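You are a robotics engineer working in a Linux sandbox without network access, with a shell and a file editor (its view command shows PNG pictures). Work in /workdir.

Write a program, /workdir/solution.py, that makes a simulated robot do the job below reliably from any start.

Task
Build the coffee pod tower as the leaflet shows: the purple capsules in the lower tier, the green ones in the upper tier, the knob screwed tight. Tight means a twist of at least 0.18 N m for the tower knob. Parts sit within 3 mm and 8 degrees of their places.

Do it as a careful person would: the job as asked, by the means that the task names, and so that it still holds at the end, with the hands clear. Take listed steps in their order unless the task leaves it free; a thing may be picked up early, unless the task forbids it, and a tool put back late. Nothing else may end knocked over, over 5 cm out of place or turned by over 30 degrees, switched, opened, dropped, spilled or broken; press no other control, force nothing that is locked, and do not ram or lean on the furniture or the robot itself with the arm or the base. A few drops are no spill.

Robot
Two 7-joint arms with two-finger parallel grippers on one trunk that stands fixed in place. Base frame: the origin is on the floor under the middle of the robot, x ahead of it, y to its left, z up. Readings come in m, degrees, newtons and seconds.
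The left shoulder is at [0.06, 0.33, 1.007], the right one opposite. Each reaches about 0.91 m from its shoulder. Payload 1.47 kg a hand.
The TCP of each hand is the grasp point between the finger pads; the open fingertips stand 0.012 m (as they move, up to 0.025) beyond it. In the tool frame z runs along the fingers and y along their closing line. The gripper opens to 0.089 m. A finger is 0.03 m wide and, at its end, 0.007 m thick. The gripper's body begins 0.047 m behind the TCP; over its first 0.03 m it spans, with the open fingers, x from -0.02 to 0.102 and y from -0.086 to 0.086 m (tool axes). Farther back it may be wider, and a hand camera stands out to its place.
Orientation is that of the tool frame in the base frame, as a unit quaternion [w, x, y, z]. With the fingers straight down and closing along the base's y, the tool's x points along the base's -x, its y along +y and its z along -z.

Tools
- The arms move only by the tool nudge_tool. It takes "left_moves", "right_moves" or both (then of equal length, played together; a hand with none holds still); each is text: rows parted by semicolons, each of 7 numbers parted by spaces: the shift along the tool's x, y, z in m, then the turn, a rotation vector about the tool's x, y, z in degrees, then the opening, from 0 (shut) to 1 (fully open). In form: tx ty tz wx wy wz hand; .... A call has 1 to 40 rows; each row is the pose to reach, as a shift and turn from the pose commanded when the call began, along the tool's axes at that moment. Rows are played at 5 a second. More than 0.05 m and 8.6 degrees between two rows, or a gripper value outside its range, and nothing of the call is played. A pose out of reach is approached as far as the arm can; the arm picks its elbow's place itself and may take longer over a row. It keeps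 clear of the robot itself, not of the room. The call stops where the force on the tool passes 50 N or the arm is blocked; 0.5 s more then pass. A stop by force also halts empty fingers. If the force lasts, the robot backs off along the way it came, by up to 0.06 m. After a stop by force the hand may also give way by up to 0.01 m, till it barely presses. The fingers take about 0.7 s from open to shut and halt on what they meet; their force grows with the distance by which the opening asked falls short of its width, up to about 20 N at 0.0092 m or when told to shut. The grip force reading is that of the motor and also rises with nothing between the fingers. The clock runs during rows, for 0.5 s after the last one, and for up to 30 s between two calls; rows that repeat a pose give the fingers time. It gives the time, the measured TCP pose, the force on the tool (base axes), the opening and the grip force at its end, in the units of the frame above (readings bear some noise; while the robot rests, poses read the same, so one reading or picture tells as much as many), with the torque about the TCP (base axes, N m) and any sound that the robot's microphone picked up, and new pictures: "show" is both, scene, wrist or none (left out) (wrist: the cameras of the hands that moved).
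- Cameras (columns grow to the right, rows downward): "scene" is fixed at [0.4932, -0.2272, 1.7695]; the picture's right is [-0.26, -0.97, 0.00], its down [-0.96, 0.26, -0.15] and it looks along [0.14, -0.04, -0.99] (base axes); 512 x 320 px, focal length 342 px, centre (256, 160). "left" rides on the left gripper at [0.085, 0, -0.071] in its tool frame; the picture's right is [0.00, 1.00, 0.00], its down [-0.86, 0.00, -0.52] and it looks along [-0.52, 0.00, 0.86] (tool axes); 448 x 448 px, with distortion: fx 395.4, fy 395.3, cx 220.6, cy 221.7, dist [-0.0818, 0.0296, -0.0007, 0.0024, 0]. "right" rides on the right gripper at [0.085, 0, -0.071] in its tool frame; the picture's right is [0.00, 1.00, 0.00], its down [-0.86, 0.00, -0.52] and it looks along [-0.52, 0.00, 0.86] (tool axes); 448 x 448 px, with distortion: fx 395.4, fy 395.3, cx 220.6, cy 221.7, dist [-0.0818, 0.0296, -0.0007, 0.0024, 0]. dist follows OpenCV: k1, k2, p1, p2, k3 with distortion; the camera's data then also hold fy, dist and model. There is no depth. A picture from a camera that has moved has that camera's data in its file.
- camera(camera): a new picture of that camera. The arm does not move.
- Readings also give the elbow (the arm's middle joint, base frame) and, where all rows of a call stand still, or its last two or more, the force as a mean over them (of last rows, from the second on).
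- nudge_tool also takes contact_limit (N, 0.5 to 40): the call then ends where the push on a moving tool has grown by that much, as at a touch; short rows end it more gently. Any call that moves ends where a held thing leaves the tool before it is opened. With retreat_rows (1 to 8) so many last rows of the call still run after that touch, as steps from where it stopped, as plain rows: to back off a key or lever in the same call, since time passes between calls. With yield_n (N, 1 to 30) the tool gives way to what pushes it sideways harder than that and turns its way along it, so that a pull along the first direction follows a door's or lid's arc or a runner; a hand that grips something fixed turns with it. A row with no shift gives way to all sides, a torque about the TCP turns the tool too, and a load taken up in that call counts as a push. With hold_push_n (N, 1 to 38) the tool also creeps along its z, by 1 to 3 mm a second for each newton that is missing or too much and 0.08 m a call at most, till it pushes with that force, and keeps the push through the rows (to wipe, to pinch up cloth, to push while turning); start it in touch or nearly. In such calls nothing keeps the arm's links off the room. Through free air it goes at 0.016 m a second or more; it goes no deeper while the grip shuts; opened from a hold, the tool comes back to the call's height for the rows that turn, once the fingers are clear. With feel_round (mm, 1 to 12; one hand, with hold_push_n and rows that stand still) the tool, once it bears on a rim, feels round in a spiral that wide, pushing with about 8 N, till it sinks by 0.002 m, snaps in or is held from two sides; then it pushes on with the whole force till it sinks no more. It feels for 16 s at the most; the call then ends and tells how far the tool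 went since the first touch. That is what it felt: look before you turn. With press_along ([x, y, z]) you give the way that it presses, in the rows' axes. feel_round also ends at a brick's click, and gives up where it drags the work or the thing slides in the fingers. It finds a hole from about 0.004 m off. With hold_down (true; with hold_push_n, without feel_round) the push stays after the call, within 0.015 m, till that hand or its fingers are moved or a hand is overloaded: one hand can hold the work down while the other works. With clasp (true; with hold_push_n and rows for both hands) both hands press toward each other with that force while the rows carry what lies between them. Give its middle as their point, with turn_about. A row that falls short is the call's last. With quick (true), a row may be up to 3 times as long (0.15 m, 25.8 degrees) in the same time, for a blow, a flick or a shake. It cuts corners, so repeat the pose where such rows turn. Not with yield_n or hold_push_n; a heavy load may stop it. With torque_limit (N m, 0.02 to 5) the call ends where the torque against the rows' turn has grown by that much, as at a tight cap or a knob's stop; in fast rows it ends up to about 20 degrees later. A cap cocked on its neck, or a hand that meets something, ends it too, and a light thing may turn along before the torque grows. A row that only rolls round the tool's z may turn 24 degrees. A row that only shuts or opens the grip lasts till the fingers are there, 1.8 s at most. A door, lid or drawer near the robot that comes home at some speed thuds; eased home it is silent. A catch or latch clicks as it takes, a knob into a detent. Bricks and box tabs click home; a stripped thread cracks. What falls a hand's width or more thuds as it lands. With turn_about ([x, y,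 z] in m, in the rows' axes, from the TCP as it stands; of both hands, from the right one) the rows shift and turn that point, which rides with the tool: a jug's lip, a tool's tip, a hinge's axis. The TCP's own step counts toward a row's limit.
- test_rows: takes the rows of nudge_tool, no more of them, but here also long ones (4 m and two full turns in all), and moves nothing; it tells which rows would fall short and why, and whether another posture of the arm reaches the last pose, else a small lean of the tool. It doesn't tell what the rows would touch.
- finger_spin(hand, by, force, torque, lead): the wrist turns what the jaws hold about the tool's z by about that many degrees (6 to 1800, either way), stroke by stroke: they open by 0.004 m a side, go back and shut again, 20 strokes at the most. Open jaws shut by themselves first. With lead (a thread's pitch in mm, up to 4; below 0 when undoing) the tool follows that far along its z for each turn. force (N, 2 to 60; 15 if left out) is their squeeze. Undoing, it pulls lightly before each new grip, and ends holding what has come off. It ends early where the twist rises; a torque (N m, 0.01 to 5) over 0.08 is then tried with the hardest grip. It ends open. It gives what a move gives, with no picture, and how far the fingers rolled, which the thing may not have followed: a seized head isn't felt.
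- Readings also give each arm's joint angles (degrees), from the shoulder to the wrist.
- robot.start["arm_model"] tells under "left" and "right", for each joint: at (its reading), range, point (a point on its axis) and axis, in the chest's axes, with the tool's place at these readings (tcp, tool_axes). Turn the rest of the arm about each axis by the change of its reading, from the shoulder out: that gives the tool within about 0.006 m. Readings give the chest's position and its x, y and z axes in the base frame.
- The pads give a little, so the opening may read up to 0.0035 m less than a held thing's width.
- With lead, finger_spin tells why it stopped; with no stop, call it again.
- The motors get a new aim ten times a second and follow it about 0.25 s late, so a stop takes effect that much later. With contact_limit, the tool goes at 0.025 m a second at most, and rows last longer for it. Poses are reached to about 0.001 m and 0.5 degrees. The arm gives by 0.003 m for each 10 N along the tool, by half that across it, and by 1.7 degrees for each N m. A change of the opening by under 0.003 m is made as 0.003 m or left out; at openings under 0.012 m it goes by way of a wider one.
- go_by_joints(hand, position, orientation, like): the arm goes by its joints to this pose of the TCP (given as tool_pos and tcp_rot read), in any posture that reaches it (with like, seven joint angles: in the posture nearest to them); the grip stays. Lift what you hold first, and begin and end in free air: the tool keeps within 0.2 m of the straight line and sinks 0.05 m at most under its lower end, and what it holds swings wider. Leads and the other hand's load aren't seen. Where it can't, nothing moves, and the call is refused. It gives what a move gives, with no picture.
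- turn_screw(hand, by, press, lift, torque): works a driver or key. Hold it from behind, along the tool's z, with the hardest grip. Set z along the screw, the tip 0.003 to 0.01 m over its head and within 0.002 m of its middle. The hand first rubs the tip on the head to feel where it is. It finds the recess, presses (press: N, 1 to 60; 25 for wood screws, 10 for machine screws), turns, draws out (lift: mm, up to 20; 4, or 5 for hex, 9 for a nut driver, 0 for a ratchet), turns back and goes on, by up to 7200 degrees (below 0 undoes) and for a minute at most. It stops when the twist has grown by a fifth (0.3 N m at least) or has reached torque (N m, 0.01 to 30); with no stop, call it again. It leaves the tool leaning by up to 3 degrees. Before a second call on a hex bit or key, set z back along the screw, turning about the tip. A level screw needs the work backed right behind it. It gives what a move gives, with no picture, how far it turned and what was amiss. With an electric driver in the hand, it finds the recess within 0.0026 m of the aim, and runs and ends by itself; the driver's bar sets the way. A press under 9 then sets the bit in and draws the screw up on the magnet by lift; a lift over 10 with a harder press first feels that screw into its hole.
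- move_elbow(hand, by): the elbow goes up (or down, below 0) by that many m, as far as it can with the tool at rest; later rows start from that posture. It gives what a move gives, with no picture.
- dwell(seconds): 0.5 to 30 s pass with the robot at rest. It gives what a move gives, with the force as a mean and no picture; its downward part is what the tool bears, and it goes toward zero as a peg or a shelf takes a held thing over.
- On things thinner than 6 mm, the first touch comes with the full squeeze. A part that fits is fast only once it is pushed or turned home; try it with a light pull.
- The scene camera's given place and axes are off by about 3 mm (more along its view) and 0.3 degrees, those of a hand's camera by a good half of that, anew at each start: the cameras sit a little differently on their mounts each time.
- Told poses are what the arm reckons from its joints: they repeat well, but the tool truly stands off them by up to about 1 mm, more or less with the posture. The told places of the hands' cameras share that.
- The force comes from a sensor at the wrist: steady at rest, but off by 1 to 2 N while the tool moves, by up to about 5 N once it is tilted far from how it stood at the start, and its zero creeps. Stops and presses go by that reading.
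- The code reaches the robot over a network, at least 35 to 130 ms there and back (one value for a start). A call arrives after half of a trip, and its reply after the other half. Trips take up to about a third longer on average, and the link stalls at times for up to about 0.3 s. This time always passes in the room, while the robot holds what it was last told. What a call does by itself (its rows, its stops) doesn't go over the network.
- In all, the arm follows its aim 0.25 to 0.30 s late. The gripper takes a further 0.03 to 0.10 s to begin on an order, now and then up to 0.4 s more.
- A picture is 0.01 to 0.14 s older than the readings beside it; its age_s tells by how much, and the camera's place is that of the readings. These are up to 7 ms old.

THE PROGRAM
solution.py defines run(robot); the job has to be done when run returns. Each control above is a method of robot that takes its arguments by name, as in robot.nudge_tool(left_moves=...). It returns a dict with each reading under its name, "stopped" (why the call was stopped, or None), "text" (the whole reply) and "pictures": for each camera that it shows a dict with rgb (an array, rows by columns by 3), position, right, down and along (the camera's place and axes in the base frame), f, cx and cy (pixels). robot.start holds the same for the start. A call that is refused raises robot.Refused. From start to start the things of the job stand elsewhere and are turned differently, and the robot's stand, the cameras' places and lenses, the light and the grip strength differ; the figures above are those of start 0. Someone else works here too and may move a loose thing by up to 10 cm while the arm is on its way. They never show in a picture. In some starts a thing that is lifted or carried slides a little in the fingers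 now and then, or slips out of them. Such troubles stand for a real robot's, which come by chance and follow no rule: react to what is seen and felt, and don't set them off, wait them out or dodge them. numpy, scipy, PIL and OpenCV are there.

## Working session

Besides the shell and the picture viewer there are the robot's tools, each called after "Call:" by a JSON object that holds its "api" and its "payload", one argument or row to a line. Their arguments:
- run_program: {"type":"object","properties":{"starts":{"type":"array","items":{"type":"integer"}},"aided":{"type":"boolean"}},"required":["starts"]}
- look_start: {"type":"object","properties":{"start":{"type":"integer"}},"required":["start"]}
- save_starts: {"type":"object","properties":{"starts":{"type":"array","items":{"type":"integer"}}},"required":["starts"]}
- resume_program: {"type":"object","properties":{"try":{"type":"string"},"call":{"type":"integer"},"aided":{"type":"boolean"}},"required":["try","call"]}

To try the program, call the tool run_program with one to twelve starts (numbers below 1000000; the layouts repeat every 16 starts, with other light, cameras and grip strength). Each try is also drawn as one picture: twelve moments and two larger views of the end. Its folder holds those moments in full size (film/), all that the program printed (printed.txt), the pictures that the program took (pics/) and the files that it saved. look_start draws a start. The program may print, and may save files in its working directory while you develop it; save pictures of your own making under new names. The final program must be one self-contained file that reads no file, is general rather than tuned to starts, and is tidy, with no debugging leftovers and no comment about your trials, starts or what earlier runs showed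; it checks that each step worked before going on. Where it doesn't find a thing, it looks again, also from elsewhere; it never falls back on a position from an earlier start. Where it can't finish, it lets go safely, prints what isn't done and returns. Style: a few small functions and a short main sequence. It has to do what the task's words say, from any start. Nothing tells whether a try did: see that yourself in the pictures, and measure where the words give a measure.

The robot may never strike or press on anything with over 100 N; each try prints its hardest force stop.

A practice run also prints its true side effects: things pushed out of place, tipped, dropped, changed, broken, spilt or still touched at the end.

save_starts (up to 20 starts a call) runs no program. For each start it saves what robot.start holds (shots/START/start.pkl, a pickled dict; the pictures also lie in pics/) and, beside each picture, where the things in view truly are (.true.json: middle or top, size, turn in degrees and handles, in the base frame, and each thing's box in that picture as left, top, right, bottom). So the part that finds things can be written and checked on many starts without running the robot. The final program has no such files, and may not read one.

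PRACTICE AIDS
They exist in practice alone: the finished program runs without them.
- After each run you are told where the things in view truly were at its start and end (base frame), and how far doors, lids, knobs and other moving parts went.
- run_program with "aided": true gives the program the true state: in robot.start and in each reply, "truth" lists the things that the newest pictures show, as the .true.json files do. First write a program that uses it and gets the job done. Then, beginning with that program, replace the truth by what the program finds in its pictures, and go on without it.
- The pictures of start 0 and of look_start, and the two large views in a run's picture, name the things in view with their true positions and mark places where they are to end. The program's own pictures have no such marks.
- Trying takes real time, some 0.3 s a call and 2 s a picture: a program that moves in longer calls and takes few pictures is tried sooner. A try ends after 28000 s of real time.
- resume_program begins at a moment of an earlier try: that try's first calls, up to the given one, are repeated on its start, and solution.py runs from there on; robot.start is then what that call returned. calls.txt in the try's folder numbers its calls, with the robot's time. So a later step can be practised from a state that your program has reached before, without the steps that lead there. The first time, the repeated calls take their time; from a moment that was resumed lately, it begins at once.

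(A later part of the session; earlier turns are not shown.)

```bash
cd /workdir && grep -n 'STEP' runs/032_start112/log.txt | head -2; sed -n 25,110p runs/032_start112/log.txt | cut -c1-300 | sed "s/\['head pan[^]]*\]'\]//"
```

```text
92:STEP tier
128:STEP purple capsule
#25 move_ right 0.031 t 92.0 [0.421, -0.18, 1.0991] [-14, -47, 32, 139, 19, 53, 8] ey -0.2601 F 0.1 w 0.0889 
#26 nudge 4 t 93.5 [0.4706, -0.1968, 1.0766] [-26, -24, 39, 120, 10, 68, 25] ey -0.2642 F 0.5 w 0.0889 
#27 move_ right -0.026 t 94.8 [0.4704, -0.1971, 1.0761] [-46, -34, 52, 119, 24, 71, 14] ey -0.2019 F 0.0 w 0.0889 
#28 nudge 13 t 98.3 [0.7394, -0.314, 0.9406] [-156, -60, 121, 47, 48, 91, 84] ey -0.2611 F 0.2 w 0.0889 
#29 move_ right 0.01 t 99.4 [0.7394, -0.3138, 0.9403] [-158, -57, 129, 48, 40, 88, 86] ey -0.2679 F 0.2 w 0.0889 
#30 nudge 3 t 100.7 [0.7401, -0.3144, 0.8899] [-154, -58, 129, 57, 42, 81, 83] ey -0.2511 F 0.2 w 0.0889 
#31 camera right
#32 nudge 10 t 103.6 [0.7398, -0.3135, 0.89] [-158, -56, 137, 57, 35, 79, 20] ey -0.2621 F 0.3 w 0.0889 
#33 camera right
#34 nudge 10 t 106.4 [0.7396, -0.3134, 0.8901] [-159, -54, 142, 57, 30, 77, -43] ey -0.2678 F 0.4 w 0.0889 
#35 camera right
#36 nudge 10 t 109.3 [0.74, -0.3132, 0.8899] [-159, -54, 141, 57, 31, 78, -108] ey -0.267 F 0.4 w 0.0889 
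#37 camera right
  base [ 0.7812 -0.3127  0.74  ] 81.90172871627449 0.7706708980392423 mount [-1.562   1.0604 -3.9663] [np.float64(0.76), np.float64(0.83), np.float64(0.83), np.float64(0.78)]
  stock -0.562 [('lea', 919, -251, 1, 0.92), ('lab', 659, 65, 1, 0.58), ('tie', 792, -463, 1, 0.66), ('tie', 796, -110, 1, 0.63), ('pur', 491, -77, 1, 0.57), ('pur', 536, -287, 1, 0.55), ('pur', 624, -43, 1, 0.51), ('pur', 512, -509, 1, 0.51), ('gre', 592, -130, 1, 0.59), ('gre', 459, -185, 1, 0.58)
#38 nudge 21 t 132.1 [0.7761, -0.3123, 0.9391] [-142, -51, 122, 74, 48, 57, -13] ey -0.2121 F 0.2 w 0.0236 
#39 nudge 3 t 133.3 [0.776, -0.3121, 0.8968] [-141, -54, 123, 78, 51, 53, -15] ey -0.2049 F 0.4 w 0.0236 
#40 camera right
  pick look base [ 0.781  -0.3125  0.74  ] shift [-0.2529  0.25  ] 0.77
#41 nudge 2 t 135.3 [0.7762, -0.312, 0.8958] [-142, -54, 124, 77, 50, 53, -16] ey -0.2071 F 0.2 w 0.0236 
  grasp [ 0.7759 -0.3119  0.8461 -6.5319 20.    ]
#42 nudge 13 3 t 138.6 [0.7761, -0.3119, 0.8459] [-143, -57, 128, 79, 52, 48, -17] ey -0.205 F 0.6 w 0.0236 
#43 nudge 1 t 139.7 [0.7762, -0.3114, 0.8466] [-143, -57, 128, 79, 52, 48, -17] ey -0.2042 F 0.3 w 0.0099 
#44 nudge 1 t 140.6 [0.7758, -0.312, 0.8529] [-143, -56, 127, 79, 52, 49, -17] ey -0.205 F -4.5 w 0.0099 
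#45 nudge 14 5 t 144.1 [0.7134, -0.3034, 0.8545] [-130, -48, 123, 98, 53, 41, -20] ey -0.18 F -4.5 w 0.0099 
#46 nudge 3 3 t 145.7 [0.713, -0.3032, 0.8466] [-131, -48, 124, 98, 54, 41, -21] ey -0.1789 F -2.7 w 0.0099 ["stopped in row 3 (right hand): the force on the tool changed by as much as was asked; the commanded pose now lies on the row's line, as far along as the tool got"]
#47 nudge 1 t 146.8 [0.7138, -0.3033, 0.8468] [-131, -48, 124, 98, 54, 41, -21] ey -0.1791 F 0.2 w 0.0236 
#48 nudge 1 t 147.7 [0.713, -0.3027, 0.8819] [-129, -46, 120, 98, 52, 44, -19] ey -0.1811 F 0.2 w 0.0236 
#49 nudge 3 t 149.0 [0.7128, -0.3025, 0.9403] [-126, -43, 114, 95, 46, 50, -16] ey -0.185 F 0.1 w 0.0236 
#50 nudge 7 t 151.1 [0.5133, -0.2581, 1.0597] [-77, -46, 67, 112, 33, 78, 38] ey -0.1271 F -0.2 w 0.0889 
#51 move_ right 0.041 t 152.3 [0.513, -0.2572, 1.0603] [-68, -33, 67, 113, 19, 72, 48] ey -0.1799 F 0.0 w 0.0889 
#52 nudge 3 t 153.7 [0.4432, -0.2456, 1.1002] [-59, -47, 56, 115, 20, 84, 60] ey -0.1398 F -0.1 w 0.0889 
#53 move_ right 0.04 t 154.9 [0.4435, -0.2451, 1.1002] [-46, -35, 53, 115, 7, 81, 72] ey -0.1978 F -0.1 w 0.0889 
#54 nudge 4 t 156.4 [0.4199, -0.2499, 1.0998] [-44, -48, 56, 123, 0, 76, 75] ey -0.1629 F -0.6 w 0.0889 
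#55 move_ right 0.037 t 157.5 [0.4202, -0.2497, 1.0999] [-34, -38, 52, 123, -10, 77, 85] ey -0.209 F -0.7 w 0.0889 
#56 nudge 2 t 158.7 [0.4198, -0.2499, 1.0999] [-34, -38, 52, 123, -10, 78, 85] ey -0.209 F -0.4 w 0.0889 
#57 camera right
#58 nudge 6 t 160.7 [0.5799, -0.2506, 1.1006] [-44, -18, 58, 118, -29, 48, 72] ey -0.2539 F -0.5 w 0.0889 
#59 camera right
#60 move_ right -0.031 t 162.2 [0.5797, -0.2504, 1.1003] [-60, -32, 68, 120, -8, 44, 57] ey -0.187 F -0.3 w 0.0889 
#61 nudge 4 t 163.7 [0.6065, -0.1833, 1.1001] [-49, -18, 64, 119, -8, 33, 38] ey -0.2471 F -0.3 w 0.0889 
#62 move_ right -0.031 t 165.1 [0.6066, -0.1836, 1.1002] [-63, -33, 72, 119, 20, 34, 18] ey -0.1781 F -0.3 w 0.0889 
#63 nudge 3 t 166.4 [0.6196, -0.1496, 1.1005] [-63, -23, 76, 116, 18, 32, 8] ey -0.2169 F -0.1 w 0.0889 
#64 camera right
#65 move_ right -0.022 t 167.7 [0.6199, -0.1496, 1.1] [-68, -31, 77, 115, 32, 35, -2] ey -0.1811 F -0.1 w 0.0889 
#66 nudge 6 t 169.8 [0.5792, 0.0197, 1.0996] [-70, -28, 93, 102, 31, 43, -5] ey -0.1802 F 0.1 w 0.0889 
#67 camera right
#68 nudge 5 t 171.7 [0.4205, 0.0196, 1.1002] [-25, -38, 57, 122, 37, 52, -12] ey -0.223 F 0.0 w 0.0889 
#69 camera right
#70 nudge 6 t 173.7 [0.4202, -0.1796, 1.0996] [-28, -55, 39, 138, 33, 59, -4] ey -0.2002 F 0.1 w 0.0889 
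#71 camera right
#72 move_ right 0.032 t 175.5 [0.4204, -0.1793, 1.0992] [-14, -48, 32, 140, 20, 53, 7] ey -0.258 F 0.1 w 0.0889 
#73 nudge 4 t 177.0 [0.4713, -0.1958, 1.076] [-27, -24, 40, 120, 11, 68, 24] ey -0.262 F 0.4 w 0.0889 
#74 move_ right -0.025 t 178.3 [0.4712, -0.1957, 1.0753] [-46, -34, 52, 119, 23, 71, 14] ey -0.203 F -0.1 w 0.0889 
#75 nudge 13 t 181.6 [0.7164, -0.3041, 0.9399] [-146, -55, 118, 61, 47, 86, 80] ey -0.229 F 0.0 w 0.0889 
#76 move_ right 0.014 t 182.7 [0.7162, -0.3042, 0.9403] [-150, -50, 128, 62, 38, 83, 83] ey -0.2431 F 0.2 w 0.0889 
#77 nudge 3 t 184.1 [0.717, -0.3043, 0.8904] [-149, -52, 130, 68, 39, 76, 82] ey -0.2341 F 0.0 w 0.0889 
#78 camera right
#79 nudge 10 t 187.1 [0.7165, -0.3039, 0.8893] [-153, -49, 139, 69, 31, 73, 20] ey -0.2491 F 0.2 w 0.0889 
#80 camera right
#81 nudge 10 t 189.9 [0.7168, -0.3045, 0.8901] [-155, -48, 142, 69, 28, 73, -44] ey -0.255 F 0.1 w 0.0889 
#82 camera right
#83 move_ right -0.012 t 191.3 [0.7169, -0.3046, 0.89] [-152, -49, 137, 68, 33, 74, -46] ey -0.246 F 0.3 w 0.0889 
#84 nudge 10 t 193.9 [0.7163, -0.3038, 0.8904] [-155, -48, 142, 69, 28, 73, -109] ey -0.2551 F 0.2 w 0.0889 
#85 camera right
  base [ 0.7183 -0.3045  0.74  ] 82.12308653438994 0.7668070970280255 mount [-1.2899  0.8827 -3.7596] [np.float64(0.8), np.float64(0.8), np.float64(0.78), np.float64(0.75)]
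  stock -0.562 [('lea', 919, -251, 1, 0.92), ('lab', 659, 65, 1, 0.59), ('tie', 792, -463, 1, 0.66), ('tie', 796, -110, 1, 0.63), ('pur', 491, -77, 1, 0.57), ('pur', 536, -287, 1, 0.55), ('pur', 624, -43, 1, 0.51), ('pur', 512, -509, 1, 0.51), ('gre', 592, -130, 1, 0.59), ('gre', 459, -185, 1, 0.58)
STEP tier
#86 move_ right -0.012 t 206.4 [0.7165, -0.3042, 0.8903] [-152, -49, 137, 68, 33, 74, -111] ey -0.246 F 0.1 w 0.0889 
#87 nudge 22 t 211.5 [0.691, -0.3689, 0.9395] [-130, -55, 102, 86, 48, 69, 23] ey -0.1721 F 0.1 w 0.0357 
#88 move_ right 0.039 t 212.7 [0.691, -0.3688, 0.9398] [-134, -44, 116, 88, 33, 62, 31] ey -0.206 F 0.0 w 0.0357 
#89 nudge 6 t 214.6 [0.7872, -0.454, 0.9394] [-142, -64, 111, 74, 32, 46, 43] ey -0.203 F -0.4 w 0.0357 
#90 move_ right 0.035 t 215.8 [0.7875, -0.454, 0.9403] [-149, -53, 127, 76, 9, 42, 55] ey -0.234 F -0.1 w 0.0357 
#91 nudge 4 t 217.3 [0.7861, -0.4542, 0.8277] [-150, -62, 131, 79, 11, 32, 59] ey -0.227 F -0.3 w 0.0357 
#92 camera right
  pick look tier [ 0.7904 -0.4618  0.74  ] shift [-1.3177  0.7516] 0.63
#93 nudge 2 t 219.8 [0.786, -0.4533, 0.8297] [-150, -62, 131, 79, 11, 32, 59] ey -0.226 F -0.6 w 0.0357 
  grasp [  0.7854  -0.4535   0.7785 -58.8738  40.    ]
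#94 nudge 13 3 t 223.1 [0.7863, -0.4537, 0.7782] [-151, -68, 132, 78, 13, 28, 61] ey -0.2261 F -0.5 w 0.0357 
#95 nudge 1 t 224.2 [0.7862, -0.4539, 0.778] [-151, -68, 132, 78, 13, 28, 61] ey -0.2261 F -0.5 w 0.022 
#96 nudge 13 t 227.7 [0.694, -0.351, 0.9406] [-148, -29, 141, 94, 14, 49, 20] ey -0.2631 F -1.0 w 0.022 
#97 move_ right -0.029 t 229.0 [0.6938, -0.3511, 0.9396] [-134, -39, 120, 93, 32, 55, 9] ey -0.2139 F -0.6 w 0.022 
#98 nudge 9 t 231.5 [0.7017, -0.3091, 0.9402] [-148, -28, 140, 96, 41, 50, -58] ey -0.2669 F -0.6 w 0.0217 
#99 move_ right -0.03 t 232.8 [0.7028, -0.3097, 0.9407] [-134, -39, 117, 94, 58, 60, -66] ey -0.2148 F -0.4 w 0.0217 
#100 nudge 4 t 234.3 [0.7094, -0.3089, 0.94] [-134, -32, 123, 106, 78, 46, -86] ey -0.2331 F -0.4 w 0.0217 
#101 camera right
```

View /workdir/runs/032_start112/film.png

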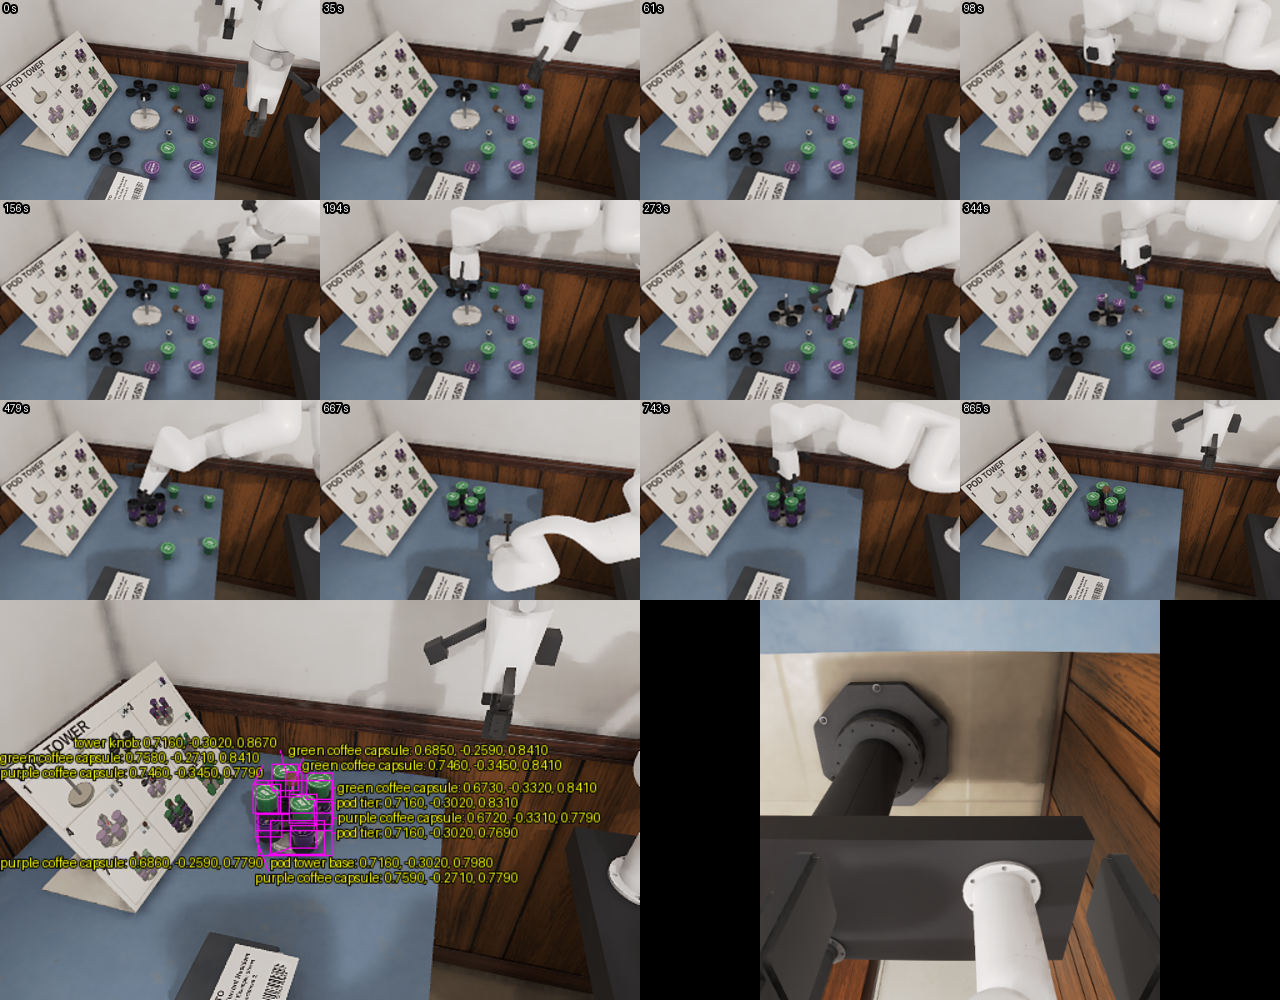

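Call:
{"api": "run_program", "payload": {
  "starts": [200,201,202,203,204,205,206,207,208,212,213,214],
  "aided": false
}}

```text
start 200: the program ran to its end; ended at 684 s after 352 calls; force stops 0; side effects: none; picture: runs/033_start200/film.png
truly, at the start (base frame, m): pod tower base middle [0.615, -0.2, 0.799], turned 110.0 degrees; pod tier middle [0.612, -0.02, 0.755], turned -2.0 degrees; purple coffee capsule middle [0.419, 0.109, 0.762], turned 139.0 degrees; purple coffee capsule middle [0.323, -0.263, 0.762], turned -8.0 degrees; purple coffee capsule middle [0.445, -0.046, 0.762], turned 103.0 degrees; purple coffee capsule middle [0.476, -0.316, 0.762], turned -92.0 degrees; pod tier middle [0.646, -0.365, 0.755], turned 81.0 degrees; green coffee capsule middle [0.504, -0.421, 0.762], turned -138.0 degrees; green coffee capsule middle [0.319, -0.096, 0.762], turned -41.0 degrees; green coffee capsule middle [0.4, -0.363, 0.762], turned -100.0 degrees; green coffee capsule middle [0.321, -0.361, 0.762], turned 144.0 degrees; spacer sleeve middle [0.476, -0.147, 0.756], turned 91.0 degrees; tower knob middle [0.405, -0.182, 0.755], turned 90.0 degrees; label middle [0.511, 0.165, 0.815], turned -90.0 degrees
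truly, at the end (base frame, m): pod tower base middle [0.609, -0.201, 0.798], turned 111.0 degrees; pod tier middle [0.609, -0.2, 0.831], turned 21.0 degrees; purple coffee capsule middle [0.631, -0.153, 0.779], turned 154.0 degrees; purple coffee capsule middle [0.658, -0.222, 0.779], turned -56.0 degrees; purple coffee capsule middle [0.589, -0.249, 0.779], turned 115.0 degrees; purple coffee capsule middle [0.561, -0.178, 0.779], turned -107.0 degrees; pod tier middle [0.609, -0.2, 0.769], turned 111.0 degrees; green coffee capsule middle [0.632, -0.152, 0.841], turned -135.0 degrees; green coffee capsule middle [0.589, -0.247, 0.841], turned 17.0 degrees; green coffee capsule middle [0.562, -0.178, 0.841], turned -104.0 degrees; green coffee capsule middle [0.657, -0.221, 0.841], turned 114.0 degrees; spacer sleeve middle [0.609, -0.201, 0.8], turned 112.0 degrees; tower knob middle [0.609, -0.201, 0.867], turned -133.0 degrees; mailer right outer wall middle [0.453, 0.357, 0.741], turned to 0.0 degrees (shut 90.0, open 0.0); mailer middle [0.453, 0.495, 0.741], turned -90.0 degrees; mailer right wall top middle [0.453, 0.319, 0.741], turned to 0.0 degrees (shut 90.0, open 0.0)
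truly, parts that move: mailer right outer wall turns from 90 (shut) to 0 (open) degrees: 0 at the start, 0 to 0 on the way, 0 at the end; mailer right wall top turns from 90 (shut) to 0 (open) degrees: 0 at the start, 0 to 0 on the way, 0 at the end; mailer right inner wall turns from 90 (shut) to 0 (open) degrees: 0 at the start, 0 to 0 on the way, 0 at the end; mailer right front ear turns from 90 (shut) to 0 (open) degrees: -0 at the start, -0 to -0 on the way, -0 at the end; mailer front wall turns from 90 (shut) to 0 (open) degrees: 0 at the start, 0 to 0 on the way, 0 at the end
The tower is built and its knob is tight.

start 201: the program ran to its end; ended at 606 s after 330 calls; force stops 0; side effects: none; picture: runs/033_start201/film.png
truly, at the start (base frame, m): pod tower base middle [0.644, -0.183, 0.799], turned -90.0 degrees; pod tier middle [0.68, -0.017, 0.755], turned 44.0 degrees; purple coffee capsule middle [0.434, -0.038, 0.762], turned -73.0 degrees; purple coffee capsule middle [0.469, -0.34, 0.762], turned -136.0 degrees; purple coffee capsule middle [0.62, -0.306, 0.762], turned -96.0 degrees; purple coffee capsule middle [0.793, -0.182, 0.762], turned -1.0 degrees; pod tier middle [0.736, -0.367, 0.755], turned -102.0 degrees; green coffee capsule middle [0.428, -0.256, 0.762], turned -95.0 degrees; green coffee capsule middle [0.524, 0.069, 0.762], turned 28.0 degrees; green coffee capsule middle [0.589, -0.39, 0.762], turned 160.0 degrees; green coffee capsule middle [0.51, -0.189, 0.762], turned -13.0 degrees; spacer sleeve middle [0.411, 0.037, 0.756], turned 173.0 degrees; tower knob middle [0.506, -0.119, 0.755], turned -103.0 degrees; label middle [0.61, 0.165, 0.815], turned -90.0 degrees; label feeder middle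 [0.646, 0.165, 0.777], turned -90.0 degrees
truly, at the end (base frame, m): pod tower base middle [0.643, -0.183, 0.798], turned -95.0 degrees; pod tier middle [0.644, -0.183, 0.769], turned -5.0 degrees; purple coffee capsule middle [0.678, -0.223, 0.779], turned -34.0 degrees; purple coffee capsule middle [0.684, -0.149, 0.779], turned -100.0 degrees; purple coffee capsule middle [0.61, -0.143, 0.779], turned -35.0 degrees; pod tier middle [0.644, -0.183, 0.831], turned -95.0 degrees; green coffee capsule middle [0.678, -0.222, 0.841], turned -169.0 degrees; green coffee capsule middle [0.683, -0.149, 0.841], turned 47.0 degrees; green coffee capsule middle [0.609, -0.143, 0.841], turned -79.0 degrees; spacer sleeve middle [0.644, -0.183, 0.8], turned 175.0 degrees; tower knob middle [0.643, -0.183, 0.867], turned -133.0 degrees; mailer right inner wall middle [0.553, 0.282, 0.741], turned to 0.0 degrees (shut 90.0, open 0.0); label middle [0.61, 0.165, 0.815], turned -90.0 degrees
truly, parts that move: mailer right inner wall turns from 90 (shut) to 0 (open) degrees: 0 at the start, 0 to 0 on the way, 0 at the end; mailer right outer wall turns from 90 (shut) to 0 (open) degrees: 0 at the start, 0 to 0 on the way, 0 at the end; mailer right wall top turns from 90 (shut) to 0 (open) degrees: 0 at the start, 0 to 0 on the way, 0 at the end; mailer right front ear turns from 90 (shut) to 0 (open) degrees: -0 at the start, -0 to -0 on the way, -0 at the end
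The tower is built and its knob is tight.

start 202: the program ran to its end; ended at 666 s after 372 calls; force stops 0; side effects: none; picture: runs/033_start202/film.png
truly, at the start (base frame, m): pod tower base middle [0.529, -0.21, 0.799], turned 9.0 degrees; pod tier middle [0.679, -0.039, 0.755], turned -168.0 degrees; purple coffee capsule middle [0.545, -0.031, 0.762], turned -27.0 degrees; purple coffee capsule middle [0.53, -0.345, 0.762], turned -43.0 degrees; purple coffee capsule middle [0.439, -0.019, 0.762], turned -169.0 degrees; purple coffee capsule middle [0.396, -0.464, 0.762], turned -130.0 degrees; pod tier middle [0.673, -0.428, 0.755], turned 46.0 degrees; green coffee capsule middle [0.385, -0.302, 0.762], turned -52.0 degrees; green coffee capsule middle [0.408, -0.15, 0.762], turned -86.0 degrees; green coffee capsule middle [0.476, -0.438, 0.762], turned -6.0 degrees; green coffee capsule middle [0.442, 0.061, 0.762], turned 131.0 degrees; spacer sleeve middle [0.375, 0.051, 0.756], turned -83.0 degrees; tower knob middle [0.458, -0.319, 0.755], turned -94.0 degrees; label middle [0.561, 0.115, 0.815], turned -90.0 degrees; label feeder middle [0.596, 0.115, 0.777], turned -90.0 degrees; mailer right inner wall middle [0.503, 0.232, 0.741], turned to 0.0 degrees (shut 90.0, open 0.0)
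truly, at the end (base frame, m): pod tower base middle [0.525, -0.213, 0.798], turned 7.0 degrees; pod tier middle [0.525, -0.213, 0.769], turned -171.0 degrees; purple coffee capsule middle [0.483, -0.182, 0.779], turned -28.0 degrees; purple coffee capsule middle [0.556, -0.17, 0.779], turned -44.0 degrees; purple coffee capsule middle [0.495, -0.255, 0.779], turned -168.0 degrees; pod tier middle [0.525, -0.212, 0.831], turned 7.0 degrees; green coffee capsule middle [0.483, -0.18, 0.841], turned -48.0 degrees; green coffee capsule middle [0.556, -0.17, 0.841], turned -142.0 degrees; green coffee capsule middle [0.494, -0.253, 0.841], turned -10.0 degrees; green coffee capsule middle [0.567, -0.244, 0.841], turned 130.0 degrees; spacer sleeve middle [0.525, -0.213, 0.8], turned -82.0 degrees; tower knob middle [0.525, -0.213, 0.867], turned 41.0 degrees; mailer right inner wall middle [0.503, 0.232, 0.741], turned to 0.0 degrees (shut 90.0, open 0.0); label middle [0.561, 0.115, 0.815], turned -90.0 degrees
truly, parts that move: mailer right inner wall turns from 90 (shut) to 0 (open) degrees: 0 at the start, 0 to 0 on the way, 0 at the end; mailer right lid wing turns from 90 (shut) to 0 (open) degrees: 0 at the start, 0 to 0 on the way, 0 at the end; mailer right outer wall turns from 90 (shut) to 0 (open) degrees: 0 at the start, 0 to 0 on the way, 0 at the end; mailer right wall top turns from 90 (shut) to 0 (open) degrees: 0 at the start, 0 to 0 on the way, 0 at the end; mailer right front ear turns from 90 (shut) to 0 (open) degrees: -0 at the start, -0 to -0 on the way, -0 at the end; mailer back wall turns from 90 (shut) to 0 (open) degrees: -0 at the start, -0 to -0 on the way, -0 at the end; mailer front wall turns from 90 (shut) to 0 (open) degrees: 0 at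 the start, 0 to 0 on the way, 0 at the end
The tower is built and its knob is tight.

start 203: the program ran to its end; ended at 646 s after 350 calls; force stops 0; side effects: none; picture: runs/033_start203/film.png
truly, at the start (base frame, m): pod tower base middle [0.622, -0.208, 0.799], turned -122.0 degrees; pod tier middle [0.636, -0.035, 0.755], turned -167.0 degrees; purple coffee capsule middle [0.424, -0.062, 0.762], turned 179.0 degrees; purple coffee capsule middle [0.783, -0.266, 0.762], turned -166.0 degrees; purple coffee capsule middle [0.508, -0.038, 0.762], turned -57.0 degrees; purple coffee capsule middle [0.411, -0.151, 0.762], turned 101.0 degrees; pod tier middle [0.731, -0.387, 0.755], turned -83.0 degrees; green coffee capsule middle [0.488, -0.163, 0.762], turned -163.0 degrees; green coffee capsule middle [0.759, -0.087, 0.762], turned -132.0 degrees; green coffee capsule middle [0.615, -0.351, 0.762], turned -84.0 degrees; green coffee capsule middle [0.455, 0.057, 0.762], turned 164.0 degrees; spacer sleeve middle [0.508, -0.364, 0.756], turned 79.0 degrees; tower knob middle [0.444, -0.321, 0.755], turned 154.0 degrees; label middle [0.61, 0.165, 0.815], turned -90.0 degrees; label feeder middle [0.646, 0.165, 0.777], turned -90.0 degrees; mailer right inner wall middle [0.553, 0.282, 0.741], turned to 0.0 degrees (shut 90.0, open 0.0)
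truly, at the end (base frame, m): pod tower base middle [0.623, -0.208, 0.798], turned -127.0 degrees; pod tier middle [0.623, -0.208, 0.769], turned 145.0 degrees; purple coffee capsule middle [0.632, -0.259, 0.779], turned -136.0 degrees; purple coffee capsule middle [0.674, -0.199, 0.779], turned 128.0 degrees; purple coffee capsule middle [0.615, -0.155, 0.779], turned -51.0 degrees; purple coffee capsule middle [0.573, -0.216, 0.779], turned 97.0 degrees; pod tier middle [0.623, -0.208, 0.831], turned -126.0 degrees; green coffee capsule middle [0.675, -0.199, 0.841], turned -140.0 degrees; green coffee capsule middle [0.572, -0.215, 0.841], turned -132.0 degrees; green coffee capsule middle [0.615, -0.156, 0.841], turned -7.0 degrees; green coffee capsule middle [0.632, -0.259, 0.841], turned 160.0 degrees; tower knob middle [0.623, -0.208, 0.867], turned -159.0 degrees; mailer right front ear middle [0.453, 0.365, 0.741], turned to -0.0 degrees (shut 90.0, open 0.0); mailer front wall middle [0.452, 0.495, 0.741], turned to 0.0 degrees (shut 90.0, open 0.0); mailer right outer wall middle [0.553, 0.357, 0.741], turned to 0.0 degrees (shut 90.0, open 0.0); mailer middle [0.553, 0.495, 0.741], turned -90.0 degrees
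truly, parts that move: mailer right inner wall turns from 90 (shut) to 0 (open) degrees: 0 at the start, 0 to 0 on the way, 0 at the end; mailer right outer wall turns from 90 (shut) to 0 (open) degrees: 0 at the start, 0 to 0 on the way, 0 at the end; mailer right front ear turns from 90 (shut) to 0 (open) degrees: -0 at the start, -0 to -0 on the way, -0 at the end; mailer front wall turns from 90 (shut) to 0 (open) degrees: 0 at the start, 0 to 0 on the way, 0 at the end
The tower is built and its knob is tight.

start 204: the program ran to its end; ended at 705 s after 363 calls; force stops 0; side effects: none; picture: runs/033_start204/film.png
truly, at the start (base frame, m): pod tower base middle [0.566, -0.246, 0.799], turned -88.0 degrees; pod tier middle [0.704, -0.071, 0.755], turned -11.0 degrees; purple coffee capsule middle [0.532, -0.017, 0.762], turned 5.0 degrees; purple coffee capsule middle [0.45, -0.146, 0.762], turned 59.0 degrees; purple coffee capsule middle [0.347, -0.255, 0.762], turned -84.0 degrees; purple coffee capsule middle [0.543, -0.365, 0.762], turned 71.0 degrees; pod tier middle [0.696, -0.383, 0.755], turned -89.0 degrees; green coffee capsule middle [0.451, -0.371, 0.762], turned -26.0 degrees; green coffee capsule middle [0.744, -0.203, 0.762], turned 132.0 degrees; green coffee capsule middle [0.527, -0.468, 0.762], turned 178.0 degrees; green coffee capsule middle [0.4, 0.064, 0.762], turned 19.0 degrees; spacer sleeve middle [0.372, -0.127, 0.756], turned 135.0 degrees; tower knob middle [0.399, -0.447, 0.755], turned 35.0 degrees; label middle [0.56, 0.115, 0.815], turned -90.0 degrees; label feeder middle [0.596, 0.115, 0.777], turned -90.0 degrees; mailer right inner wall middle [0.503, 0.232, 0.741], turned to 0.0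 degrees (shut 90.0, open 0.0)
truly, at the end (base frame, m): pod tower base middle [0.563, -0.245, 0.798], turned -89.0 degrees; pod tier middle [0.563, -0.245, 0.831], turned 0.0 degrees; purple coffee capsule middle [0.601, -0.281, 0.779], turned 26.0 degrees; purple coffee capsule middle [0.526, -0.208, 0.779], turned 35.0 degrees; purple coffee capsule middle [0.527, -0.282, 0.779], turned 177.0 degrees; pod tier middle [0.563, -0.245, 0.769], turned -89.0 degrees; green coffee capsule middle [0.526, -0.207, 0.841], turned -15.0 degrees; green coffee capsule middle [0.527, -0.281, 0.841], turned 66.0 degrees; green coffee capsule middle [0.601, -0.282, 0.841], turned 111.0 degrees; green coffee capsule middle [0.601, -0.207, 0.841], turned 29.0 degrees; spacer sleeve middle [0.563, -0.245, 0.8], turned 91.0 degrees; tower knob middle [0.563, -0.245, 0.867], turned -122.0 degrees; mailer front wall middle [0.402, 0.445, 0.741], turned to 0.0 degrees (shut 90.0, open 0.0); mailer right front ear middle [0.403, 0.315, 0.741], turned to -0.0 degrees (shut 90.0, open 0.0); mailer middle [0.503, 0.445, 0.741], turned -90.0 degrees; mailer right outer wall middle [0.503, 0.307, 0.741], turned to 0.0 degrees (shut 90.0, open 0.0)
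truly, parts that move: mailer right inner wall turns from 90 (shut) to 0 (open) degrees: 0 at the start, 0 to 0 on the way, 0 at the end; mailer front wall turns from 90 (shut) to 0 (open) degrees: 0 at the start, 0 to 0 on the way, 0 at the end; mailer right front ear turns from 90 (shut) to 0 (open) degrees: -0 at the start, -0 to -0 on the way, -0 at the end; mailer right outer wall turns from 90 (shut) to 0 (open) degrees: 0 at the start, 0 to 0 on the way, 0 at the end
The tower is built and its knob is tight.

start 205: the program ran to its end; ended at 649 s after 347 calls; force stops 0; side effects: none; picture: runs/033_start205/film.png
truly, at the start (base frame, m): pod tower base middle [0.608, -0.148, 0.799], turned -94.0 degrees; pod tier middle [0.649, 0.007, 0.755], turned -1.0 degrees; purple coffee capsule middle [0.39, -0.147, 0.762], turned 67.0 degrees; purple coffee capsule middle [0.494, -0.165, 0.762], turned 69.0 degrees; purple coffee capsule middle [0.478, -0.086, 0.762], turned -5.0 degrees; purple coffee capsule middle [0.368, -0.384, 0.762], turned -146.0 degrees; pod tier middle [0.682, -0.349, 0.755], turned 48.0 degrees; green coffee capsule middle [0.479, -0.291, 0.762], turned -92.0 degrees; green coffee capsule middle [0.465, 0.076, 0.762], turned 99.0 degrees; green coffee capsule middle [0.518, -0.41, 0.762], turned -106.0 degrees; green coffee capsule middle [0.721, -0.142, 0.762], turned 84.0 degrees; spacer sleeve middle [0.547, 0.035, 0.756], turned -33.0 degrees; tower knob middle [0.474, -0.006, 0.755], turned -93.0 degrees; label middle [0.56, 0.165, 0.815], turned -90.0 degrees; label feeder middle [0.596, 0.165, 0.777], turned -90.0 degrees
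truly, at the end (base frame, m): pod tower base middle [0.605, -0.149, 0.798], turned -95.0 degrees; pod tier middle [0.605, -0.149, 0.769], turned -5.0 degrees; purple coffee capsule middle [0.565, -0.181, 0.779], turned 64.0 degrees; purple coffee capsule middle [0.645, -0.115, 0.779], turned 66.0 degrees; purple coffee capsule middle [0.572, -0.108, 0.779], turned -87.0 degrees; purple coffee capsule middle [0.638, -0.188, 0.779], turned 138.0 degrees; pod tier middle [0.605, -0.149, 0.831], turned -5.0 degrees; green coffee capsule middle [0.571, -0.109, 0.841], turned -100.0 degrees; green coffee capsule middle [0.566, -0.182, 0.841], turned 112.0 degrees; green coffee capsule middle [0.638, -0.189, 0.841], turned -146.0 degrees; green coffee capsule middle [0.645, -0.116, 0.841], turned 91.0 degrees; spacer sleeve middle [0.605, -0.149, 0.8], turned -4.0 degrees; tower knob middle [0.605, -0.149, 0.867], turned -125.0 degrees; mailer right front ear middle [0.403, 0.365, 0.741], turned to -0.0 degrees (shut 90.0, open 0.0); mailer front wall middle [0.402, 0.495, 0.741], turned to 0.0 degrees (shut 90.0, open 0.0); mailer right outer wall middle [0.503, 0.357, 0.741], turned to 0.0 degrees (shut 90.0, open 0.0)
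truly, parts that move: mailer right outer wall turns from 90 (shut) to 0 (open) degrees: 0 at the start, 0 to 0 on the way, 0 at the end; mailer right wall top turns from 90 (shut) to 0 (open) degrees: 0 at the start, 0 to 0 on the way, 0 at the end; mailer right front ear turns from 90 (shut) to 0 (open) degrees: -0 at the start, -0 to -0 on the way, -0 at the end; mailer front wall turns from 90 (shut) to 0 (open) degrees: 0 at the start, 0 to 0 on the way, 0 at the end; mailer right inner wall turns from 90 (shut) to 0 (open) degrees: 0 at the start, 0 to 0 on the way, 0 at the end
The tower is built and its knob is tight.

start 206: the program ran to its end; ended at 676 s after 355 calls; force stops 0; side effects: none; picture: runs/033_start206/film.png
truly, at the start (base frame, m): pod tower base middle [0.653, -0.269, 0.799], turned 141.0 degrees; pod tier middle [0.665, -0.1, 0.755], turned -82.0 degrees; purple coffee capsule middle [0.437, 0.033, 0.762], turned -173.0 degrees; purple coffee capsule middle [0.461, -0.368, 0.762], turned -25.0 degrees; purple coffee capsule middle [0.527, -0.276, 0.762], turned -6.0 degrees; purple coffee capsule middle [0.442, -0.284, 0.762], turned -85.0 degrees; pod tier middle [0.636, -0.478, 0.755], turned -89.0 degrees; green coffee capsule middle [0.385, -0.461, 0.762], turned -168.0 degrees; green coffee capsule middle [0.501, -0.086, 0.762], turned -148.0 degrees; green coffee capsule middle [0.477, -0.492, 0.762], turned 3.0 degrees; green coffee capsule middle [0.465, -0.194, 0.762], turned -168.0 degrees; spacer sleeve middle [0.365, -0.287, 0.756], turned 113.0 degrees; tower knob middle [0.39, -0.075, 0.755], turned 24.0 degrees; label middle [0.56, 0.065, 0.815], turned -90.0 degrees
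truly, at the end (base frame, m): pod tower base middle [0.651, -0.267, 0.798], turned 136.0 degrees; pod tier middle [0.651, -0.267, 0.769], turned -133.0 degrees; purple coffee capsule middle [0.652, -0.32, 0.779], turned -129.0 degrees; purple coffee capsule middle [0.599, -0.268, 0.779], turned -41.0 degrees; purple coffee capsule middle [0.703, -0.266, 0.779], turned -10.0 degrees; purple coffee capsule middle [0.649, -0.215, 0.779], turned -51.0 degrees; pod tier middle [0.651, -0.267, 0.831], turned -134.0 degrees; green coffee capsule middle [0.651, -0.319, 0.841], turned -172.0 degrees; green coffee capsule middle [0.649, -0.215, 0.841], turned -92.0 degrees; green coffee capsule middle [0.599, -0.268, 0.841], turned -32.0 degrees; green coffee capsule middle [0.702, -0.266, 0.841], turned 175.0 degrees; spacer sleeve middle [0.651, -0.267, 0.8], turned 134.0 degrees; tower knob middle [0.651, -0.267, 0.867], turned -134.0 degrees; mailer middle [0.503, 0.395, 0.741], turned -90.0 degrees; mailer right front ear middle [0.403, 0.265, 0.741], turned to -0.0 degrees (shut 90.0, open 0.0); mailer right outer wall middle [0.503, 0.257, 0.741], turned to 0.0 degrees (shut 90.0, open 0.0)
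truly, parts that move: mailer right front ear turns from 90 (shut) to 0 (open) degrees: -0 at the start, -0 to -0 on the way, -0 at the end; mailer right outer wall turns from 90 (shut) to 0 (open) degrees: 0 at the start, 0 to 0 on the way, 0 at the end; mailer front wall turns from 90 (shut) to 0 (open) degrees: 0 at the start, 0 to 0 on the way, 0 at the end; mailer right inner wall turns from 90 (shut) to 0 (open) degrees: 0 at the start, 0 to 0 on the way, 0 at the end
The tower is built and its knob is tight.

start 207: the program ran to its end; ended at 636 s after 330 calls; force stops 0; side effects: none; picture: runs/033_start207/film.png
truly, at the start (base frame, m): pod tower base middle [0.686, -0.176, 0.799], turned 76.0 degrees; pod tier middle [0.682, 0.022, 0.755], turned -87.0 degrees; purple coffee capsule middle [0.487, -0.006, 0.762], turned -90.0 degrees; purple coffee capsule middle [0.397, -0.245, 0.762], turned -112.0 degrees; purple coffee capsule middle [0.411, -0.168, 0.762], turned -178.0 degrees; purple coffee capsule middle [0.449, -0.091, 0.762], turned -12.0 degrees; pod tier middle [0.741, -0.33, 0.755], turned 8.0 degrees; green coffee capsule middle [0.43, -0.387, 0.762], turned -69.0 degrees; green coffee capsule middle [0.473, 0.062, 0.762], turned 92.0 degrees; green coffee capsule middle [0.608, -0.354, 0.762], turned 122.0 degrees; green coffee capsule middle [0.54, -0.216, 0.762], turned -80.0 degrees; spacer sleeve middle [0.573, -0.059, 0.756], turned 154.0 degrees; tower knob middle [0.523, -0.145, 0.755], turned -105.0 degrees; label middle [0.61, 0.165, 0.815], turned -90.0 degrees; label feeder middle [0.646, 0.165, 0.777], turned -90.0 degrees
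truly, at the end (base frame, m): pod tower base middle [0.677, -0.181, 0.798], turned 70.0 degrees; pod tier middle [0.677, -0.181, 0.831], turned -109.0 degrees; purple coffee capsule middle [0.631, -0.203, 0.779], turned -127.0 degrees; purple coffee capsule middle [0.726, -0.16, 0.779], turned 14.0 degrees; purple coffee capsule middle [0.699, -0.229, 0.779], turned 108.0 degrees; purple coffee capsule middle [0.656, -0.134, 0.779], turned 0.0 degrees; pod tier middle [0.677, -0.182, 0.769], turned 69.0 degrees; green coffee capsule middle [0.7, -0.227, 0.841], turned -92.0 degrees; green coffee capsule middle [0.631, -0.203, 0.841], turned 120.0 degrees; green coffee capsule middle [0.655, -0.133, 0.841], turned 112.0 degrees; green coffee capsule middle [0.724, -0.157, 0.841], turned -92.0 degrees; spacer sleeve middle [0.677, -0.181, 0.8], turned 158.0 degrees; tower knob middle [0.677, -0.181, 0.867], turned -129.0 degrees; mailer right inner wall middle [0.553, 0.282, 0.741], turned to 0.0 degrees (shut 90.0, open 0.0); label middle [0.61, 0.165, 0.815], turned -90.0 degrees
truly, parts that move: mailer right inner wall turns from 90 (shut) to 0 (open) degrees: 0 at the start, 0 to 0 on the way, 0 at the end; mailer right outer wall turns from 90 (shut) to 0 (open) degrees: 0 at the start, 0 to 0 on the way, 0 at the end; mailer right wall top turns from 90 (shut) to 0 (open) degrees: 0 at the start, 0 to 0 on the way, 0 at the end; mailer right front ear turns from 90 (shut) to 0 (open) degrees: -0 at the start, -0 to -0 on the way, -0 at the end
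The tower is built and its knob is tight.

start 208: the program ran to its end; ended at 671 s after 360 calls; force stops 0; side effects: none; picture: runs/033_start208/film.png
truly, at the start (base frame, m): pod tower base middle [0.72, -0.282, 0.799], turned -94.0 degrees; pod tier middle [0.796, -0.11, 0.755], turned 0.0 degrees; purple coffee capsule middle [0.491, -0.078, 0.762], turned 42.0 degrees; purple coffee capsule middle [0.623, -0.044, 0.762], turned -92.0 degrees; purple coffee capsule middle [0.535, -0.287, 0.762], turned -79.0 degrees; purple coffee capsule middle [0.512, -0.507, 0.762], turned 110.0 degrees; pod tier middle [0.79, -0.462, 0.755], turned -99.0 degrees; green coffee capsule middle [0.482, -0.431, 0.762], turned -173.0 degrees; green coffee capsule middle [0.459, -0.185, 0.762], turned -18.0 degrees; green coffee capsule middle [0.64, -0.46, 0.762], turned 140.0 degrees; green coffee capsule middle [0.593, -0.13, 0.762], turned 164.0 degrees; spacer sleeve middle [0.607, -0.211, 0.756], turned -52.0 degrees; tower knob middle [0.6, -0.358, 0.755], turned 150.0 degrees
truly, at the end (base frame, m): pod tower base middle [0.719, -0.283, 0.798], turned -95.0 degrees; pod tier middle [0.719, -0.283, 0.769], turned -6.0 degrees; purple coffee capsule middle [0.752, -0.324, 0.779], turned 90.0 degrees; purple coffee capsule middle [0.686, -0.243, 0.779], turned -178.0 degrees; purple coffee capsule middle [0.759, -0.25, 0.779], turned -85.0 degrees; purple coffee capsule middle [0.678, -0.315, 0.779], turned 77.0 degrees; pod tier middle [0.719, -0.283, 0.831], turned -95.0 degrees; green coffee capsule middle [0.759, -0.249, 0.841], turned -153.0 degrees; green coffee capsule middle [0.752, -0.322, 0.841], turned 55.0 degrees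; green coffee capsule middle [0.685, -0.242, 0.841], turned 138.0 degrees; green coffee capsule middle [0.68, -0.316, 0.841], turned 154.0 degrees; spacer sleeve middle [0.719, -0.283, 0.8], turned -96.0 degrees; tower knob middle [0.719, -0.283, 0.867], turned -126.0 degrees; mailer front wall middle [0.502, 0.395, 0.741], turned to 0.0 degrees (shut 90.0, open 0.0); mailer right front ear middle [0.503, 0.265, 0.741], turned to -0.0 degrees (shut 90.0, open 0.0); mailer middle [0.603, 0.395, 0.741], turned -90.0 degrees
truly, parts that move: mailer front wall turns from 90 (shut) to 0 (open) degrees: 0 at the start, 0 to 0 on the way, 0 at the end; mailer right front ear turns from 90 (shut) to 0 (open) degrees: -0 at the start, -0 to -0 on the way, -0 at the end; mailer right inner wall turns from 90 (shut) to 0 (open) degrees: 0 at the start, 0 to 0 on the way, 0 at the end
The tower is built and its knob is tight.

start 212: the program ran to its end; ended at 667 s after 360 calls; force stops 0; side effects: none; picture: runs/033_start212/film.png
truly, at the start (base frame, m): pod tower base middle [0.693, -0.181, 0.799], turned 11.0 degrees; pod tier middle [0.609, 0.006, 0.755], turned 6.0 degrees; purple coffee capsule middle [0.481, 0.105, 0.762], turned -90.0 degrees; purple coffee capsule middle [0.481, -0.297, 0.762], turned 75.0 degrees; purple coffee capsule middle [0.454, -0.191, 0.762], turned 56.0 degrees; purple coffee capsule middle [0.514, -0.41, 0.762], turned 14.0 degrees; pod tier middle [0.662, -0.364, 0.755], turned -114.0 degrees; green coffee capsule middle [0.345, -0.239, 0.762], turned -102.0 degrees; green coffee capsule middle [0.372, 0.062, 0.762], turned 120.0 degrees; green coffee capsule middle [0.358, -0.128, 0.762], turned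 -122.0 degrees; green coffee capsule middle [0.37, -0.385, 0.762], turned 70.0 degrees; spacer sleeve middle [0.453, -0.388, 0.756], turned -90.0 degrees; tower knob middle [0.423, -0.043, 0.755], turned -39.0 degrees; label middle [0.561, 0.165, 0.815], turned -90.0 degrees
truly, at the end (base frame, m): pod tower base middle [0.689, -0.181, 0.798], turned 9.0 degrees; pod tier middle [0.689, -0.181, 0.831], turned 9.0 degrees; purple coffee capsule middle [0.721, -0.14, 0.779], turned -80.0 degrees; purple coffee capsule middle [0.647, -0.15, 0.779], turned 51.0 degrees; pod tier middle [0.689, -0.181, 0.769], turned -82.0 degrees; green coffee capsule middle [0.648, -0.151, 0.841], turned 9.0 degrees; green coffee capsule middle [0.732, -0.211, 0.841], turned -1.0 degrees; green coffee capsule middle [0.719, -0.139, 0.841], turned 99.0 degrees; green coffee capsule middle [0.66, -0.223, 0.841], turned 110.0 degrees; spacer sleeve middle [0.689, -0.181, 0.8], turned -82.0 degrees; tower knob middle [0.689, -0.181, 0.867], turned 39.0 degrees; mailer right front ear middle [0.403, 0.365, 0.741], turned to -0.0 degrees (shut 90.0, open 0.0); mailer right outer wall middle [0.503, 0.357, 0.741], turned to 0.0 degrees (shut 90.0, open 0.0); mailer right wall top middle [0.503, 0.319, 0.741], turned to 0.0 degrees (shut 90.0, open 0.0); mailer right inner wall middle [0.503, 0.282, 0.741], turned to 0.0 degrees (shut 90.0, open 0.0); mailer right back ear middle [0.603, 0.365, 0.741], turned to 0.0 degrees (shut 90.0, open 0.0)
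truly, parts that move: mailer right front ear turns from 90 (shut) to 0 (open) degrees: -0 at the start, -0 to -0 on the way, -0 at the end; mailer right outer wall turns from 90 (shut) to 0 (open) degrees: 0 at the start, 0 to 0 on the way, 0 at the end; mailer right wall top turns from 90 (shut) to 0 (open) degrees: 0 at the start, 0 to 0 on the way, 0 at the end; mailer right inner wall turns from 90 (shut) to 0 (open) degrees: 0 at the start, 0 to 0 on the way, 0 at the end; mailer right back ear turns from 90 (shut) to 0 (open) degrees: 0 at the start, 0 to 0 on the way, 0 at the end
The tower is built and its knob is tight.

start 213: the program ran to its end; ended at 765 s after 400 calls; force stops 0; side effects: none; picture: runs/033_start213/film.png
truly, at the start (base frame, m): pod tower base middle [0.542, -0.203, 0.799], turned -103.0 degrees; pod tier middle [0.593, -0.007, 0.755], turned -117.0 degrees; purple coffee capsule middle [0.351, 0.033, 0.762], turned -90.0 degrees; purple coffee capsule middle [0.4, -0.38, 0.762], turned 99.0 degrees; purple coffee capsule middle [0.35, -0.093, 0.762], turned 87.0 degrees; purple coffee capsule middle [0.321, -0.406, 0.762], turned 96.0 degrees; pod tier middle [0.601, -0.379, 0.755], turned 104.0 degrees; green coffee capsule middle [0.433, -0.056, 0.762], turned 18.0 degrees; green coffee capsule middle [0.368, 0.132, 0.762], turned 73.0 degrees; green coffee capsule middle [0.374, -0.257, 0.762], turned 90.0 degrees; green coffee capsule middle [0.379, -0.178, 0.762], turned 117.0 degrees; spacer sleeve middle [0.319, -0.244, 0.756], turned -113.0 degrees; tower knob middle [0.654, -0.197, 0.755], turned 144.0 degrees; label middle [0.511, 0.165, 0.815], turned -90.0 degrees; label feeder middle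 [0.546, 0.165, 0.777], turned -90.0 degrees
truly, at the end (base frame, m): pod tower base middle [0.542, -0.203, 0.798], turned -107.0 degrees; pod tier middle [0.542, -0.203, 0.831], turned -107.0 degrees; purple coffee capsule middle [0.566, -0.249, 0.779], turned -48.0 degrees; purple coffee capsule middle [0.588, -0.178, 0.779], turned 70.0 degrees; pod tier middle [0.542, -0.203, 0.769], turned 72.0 degrees; green coffee capsule middle [0.566, -0.248, 0.841], turned -11.0 degrees; green coffee capsule middle [0.588, -0.177, 0.841], turned 61.0 degrees; green coffee capsule middle [0.496, -0.227, 0.841], turned 81.0 degrees; green coffee capsule middle [0.518, -0.156, 0.841], turned 148.0 degrees; spacer sleeve middle [0.542, -0.203, 0.8], turned -107.0 degrees; tower knob middle [0.542, -0.203, 0.867], turned -121.0 degrees; label middle [0.511, 0.165, 0.815], turned -90.0 degrees; label feeder middle [0.546, 0.165, 0.777], turned -90.0 degrees
truly, parts that move: mailer right inner wall turns from 90 (shut) to 0 (open) degrees: 0 at the start, 0 to 0 on the way, 0 at the end; mailer right outer wall turns from 90 (shut) to 0 (open) degrees: 0 at the start, 0 to 0 on the way, 0 at the end; mailer right wall top turns from 90 (shut) to 0 (open) degrees: 0 at the start, 0 to 0 on the way, 0 at the end; mailer right front ear turns from 90 (shut) to 0 (open) degrees: -0 at the start, -0 to -0 on the way, -0 at the end
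The tower is built and its knob is tight.

start 214: the program ran to its end; ended at 830 s after 462 calls; force stops 0; side effects: none; picture: runs/033_start214/film.png
truly, at the start (base frame, m): pod tower base middle [0.721, -0.188, 0.799], turned -92.0 degrees; pod tier middle [0.792, -0.03, 0.755], turned -94.0 degrees; purple coffee capsule middle [0.561, -0.067, 0.762], turned 180.0 degrees; purple coffee capsule middle [0.493, -0.255, 0.762], turned -164.0 degrees; purple coffee capsule middle [0.569, 0.071, 0.762], turned 6.0 degrees; purple coffee capsule middle [0.506, -0.342, 0.762], turned -116.0 degrees; pod tier middle [0.777, -0.341, 0.755], turned -73.0 degrees; green coffee capsule middle [0.595, -0.412, 0.762], turned 76.0 degrees; green coffee capsule middle [0.826, -0.145, 0.762], turned 169.0 degrees; green coffee capsule middle [0.59, -0.282, 0.762], turned -65.0 degrees; green coffee capsule middle [0.634, -0.054, 0.762], turned 89.0 degrees; spacer sleeve middle [0.792, 0.117, 0.756], turned -44.0 degrees; tower knob middle [0.481, -0.097, 0.755], turned 63.0 degrees; mailer front wall middle [0.502, 0.495, 0.741], turned to 0.0 degrees (shut 90.0, open 0.0); mailer right front ear middle [0.503, 0.365, 0.741], turned to -0.0 degrees (shut 90.0, open 0.0); mailer left front ear middle [0.503, 0.625, 0.741], turned to -0.0 degrees (shut 90.0, open 0.0)
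truly, at the end (base frame, m): pod tower base middle [0.721, -0.188, 0.798], turned -93.0 degrees; pod tier middle [0.721, -0.188, 0.831], turned -92.0 degrees; purple coffee capsule middle [0.687, -0.149, 0.779], turned 172.0 degrees; purple coffee capsule middle [0.683, -0.223, 0.779], turned -163.0 degrees; purple coffee capsule middle [0.76, -0.153, 0.779], turned 25.0 degrees; purple coffee capsule middle [0.757, -0.227, 0.779], turned -163.0 degrees; pod tier middle [0.721, -0.188, 0.769], turned -4.0 degrees; green coffee capsule middle [0.757, -0.227, 0.841], turned 125.0 degrees; green coffee capsule middle [0.759, -0.153, 0.841], turned -155.0 degrees; green coffee capsule middle [0.686, -0.149, 0.841], turned -69.0 degrees; green coffee capsule middle [0.683, -0.223, 0.841], turned 75.0 degrees; spacer sleeve middle [0.721, -0.188, 0.8], turned -3.0 degrees; tower knob middle [0.721, -0.188, 0.867], turned -132.0 degrees
truly, parts that move: mailer front wall turns from 90 (shut) to 0 (open) degrees: 0 at the start, 0 to 0 on the way, 0 at the end; mailer right front ear turns from 90 (shut) to 0 (open) degrees: -0 at the start, -0 to -0 on the way, -0 at the end; mailer left front ear turns from 90 (shut) to 0 (open) degrees: -0 at the start, -0 to -0 on the way, -0 at the end; mailer right outer wall turns from 90 (shut) to 0 (open) degrees: 0 at the start, 0 to 0 on the way, 0 at the end; mailer right inner wall turns from 90 (shut) to 0 (open) degrees: 0 at the start, 0 to 0 on the way, 0 at the end
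Held up: stopped in row 6 (right hand): the held thing left the tool; the commanded pose is now the measured one.
The tower is built and its knob is tight.
```

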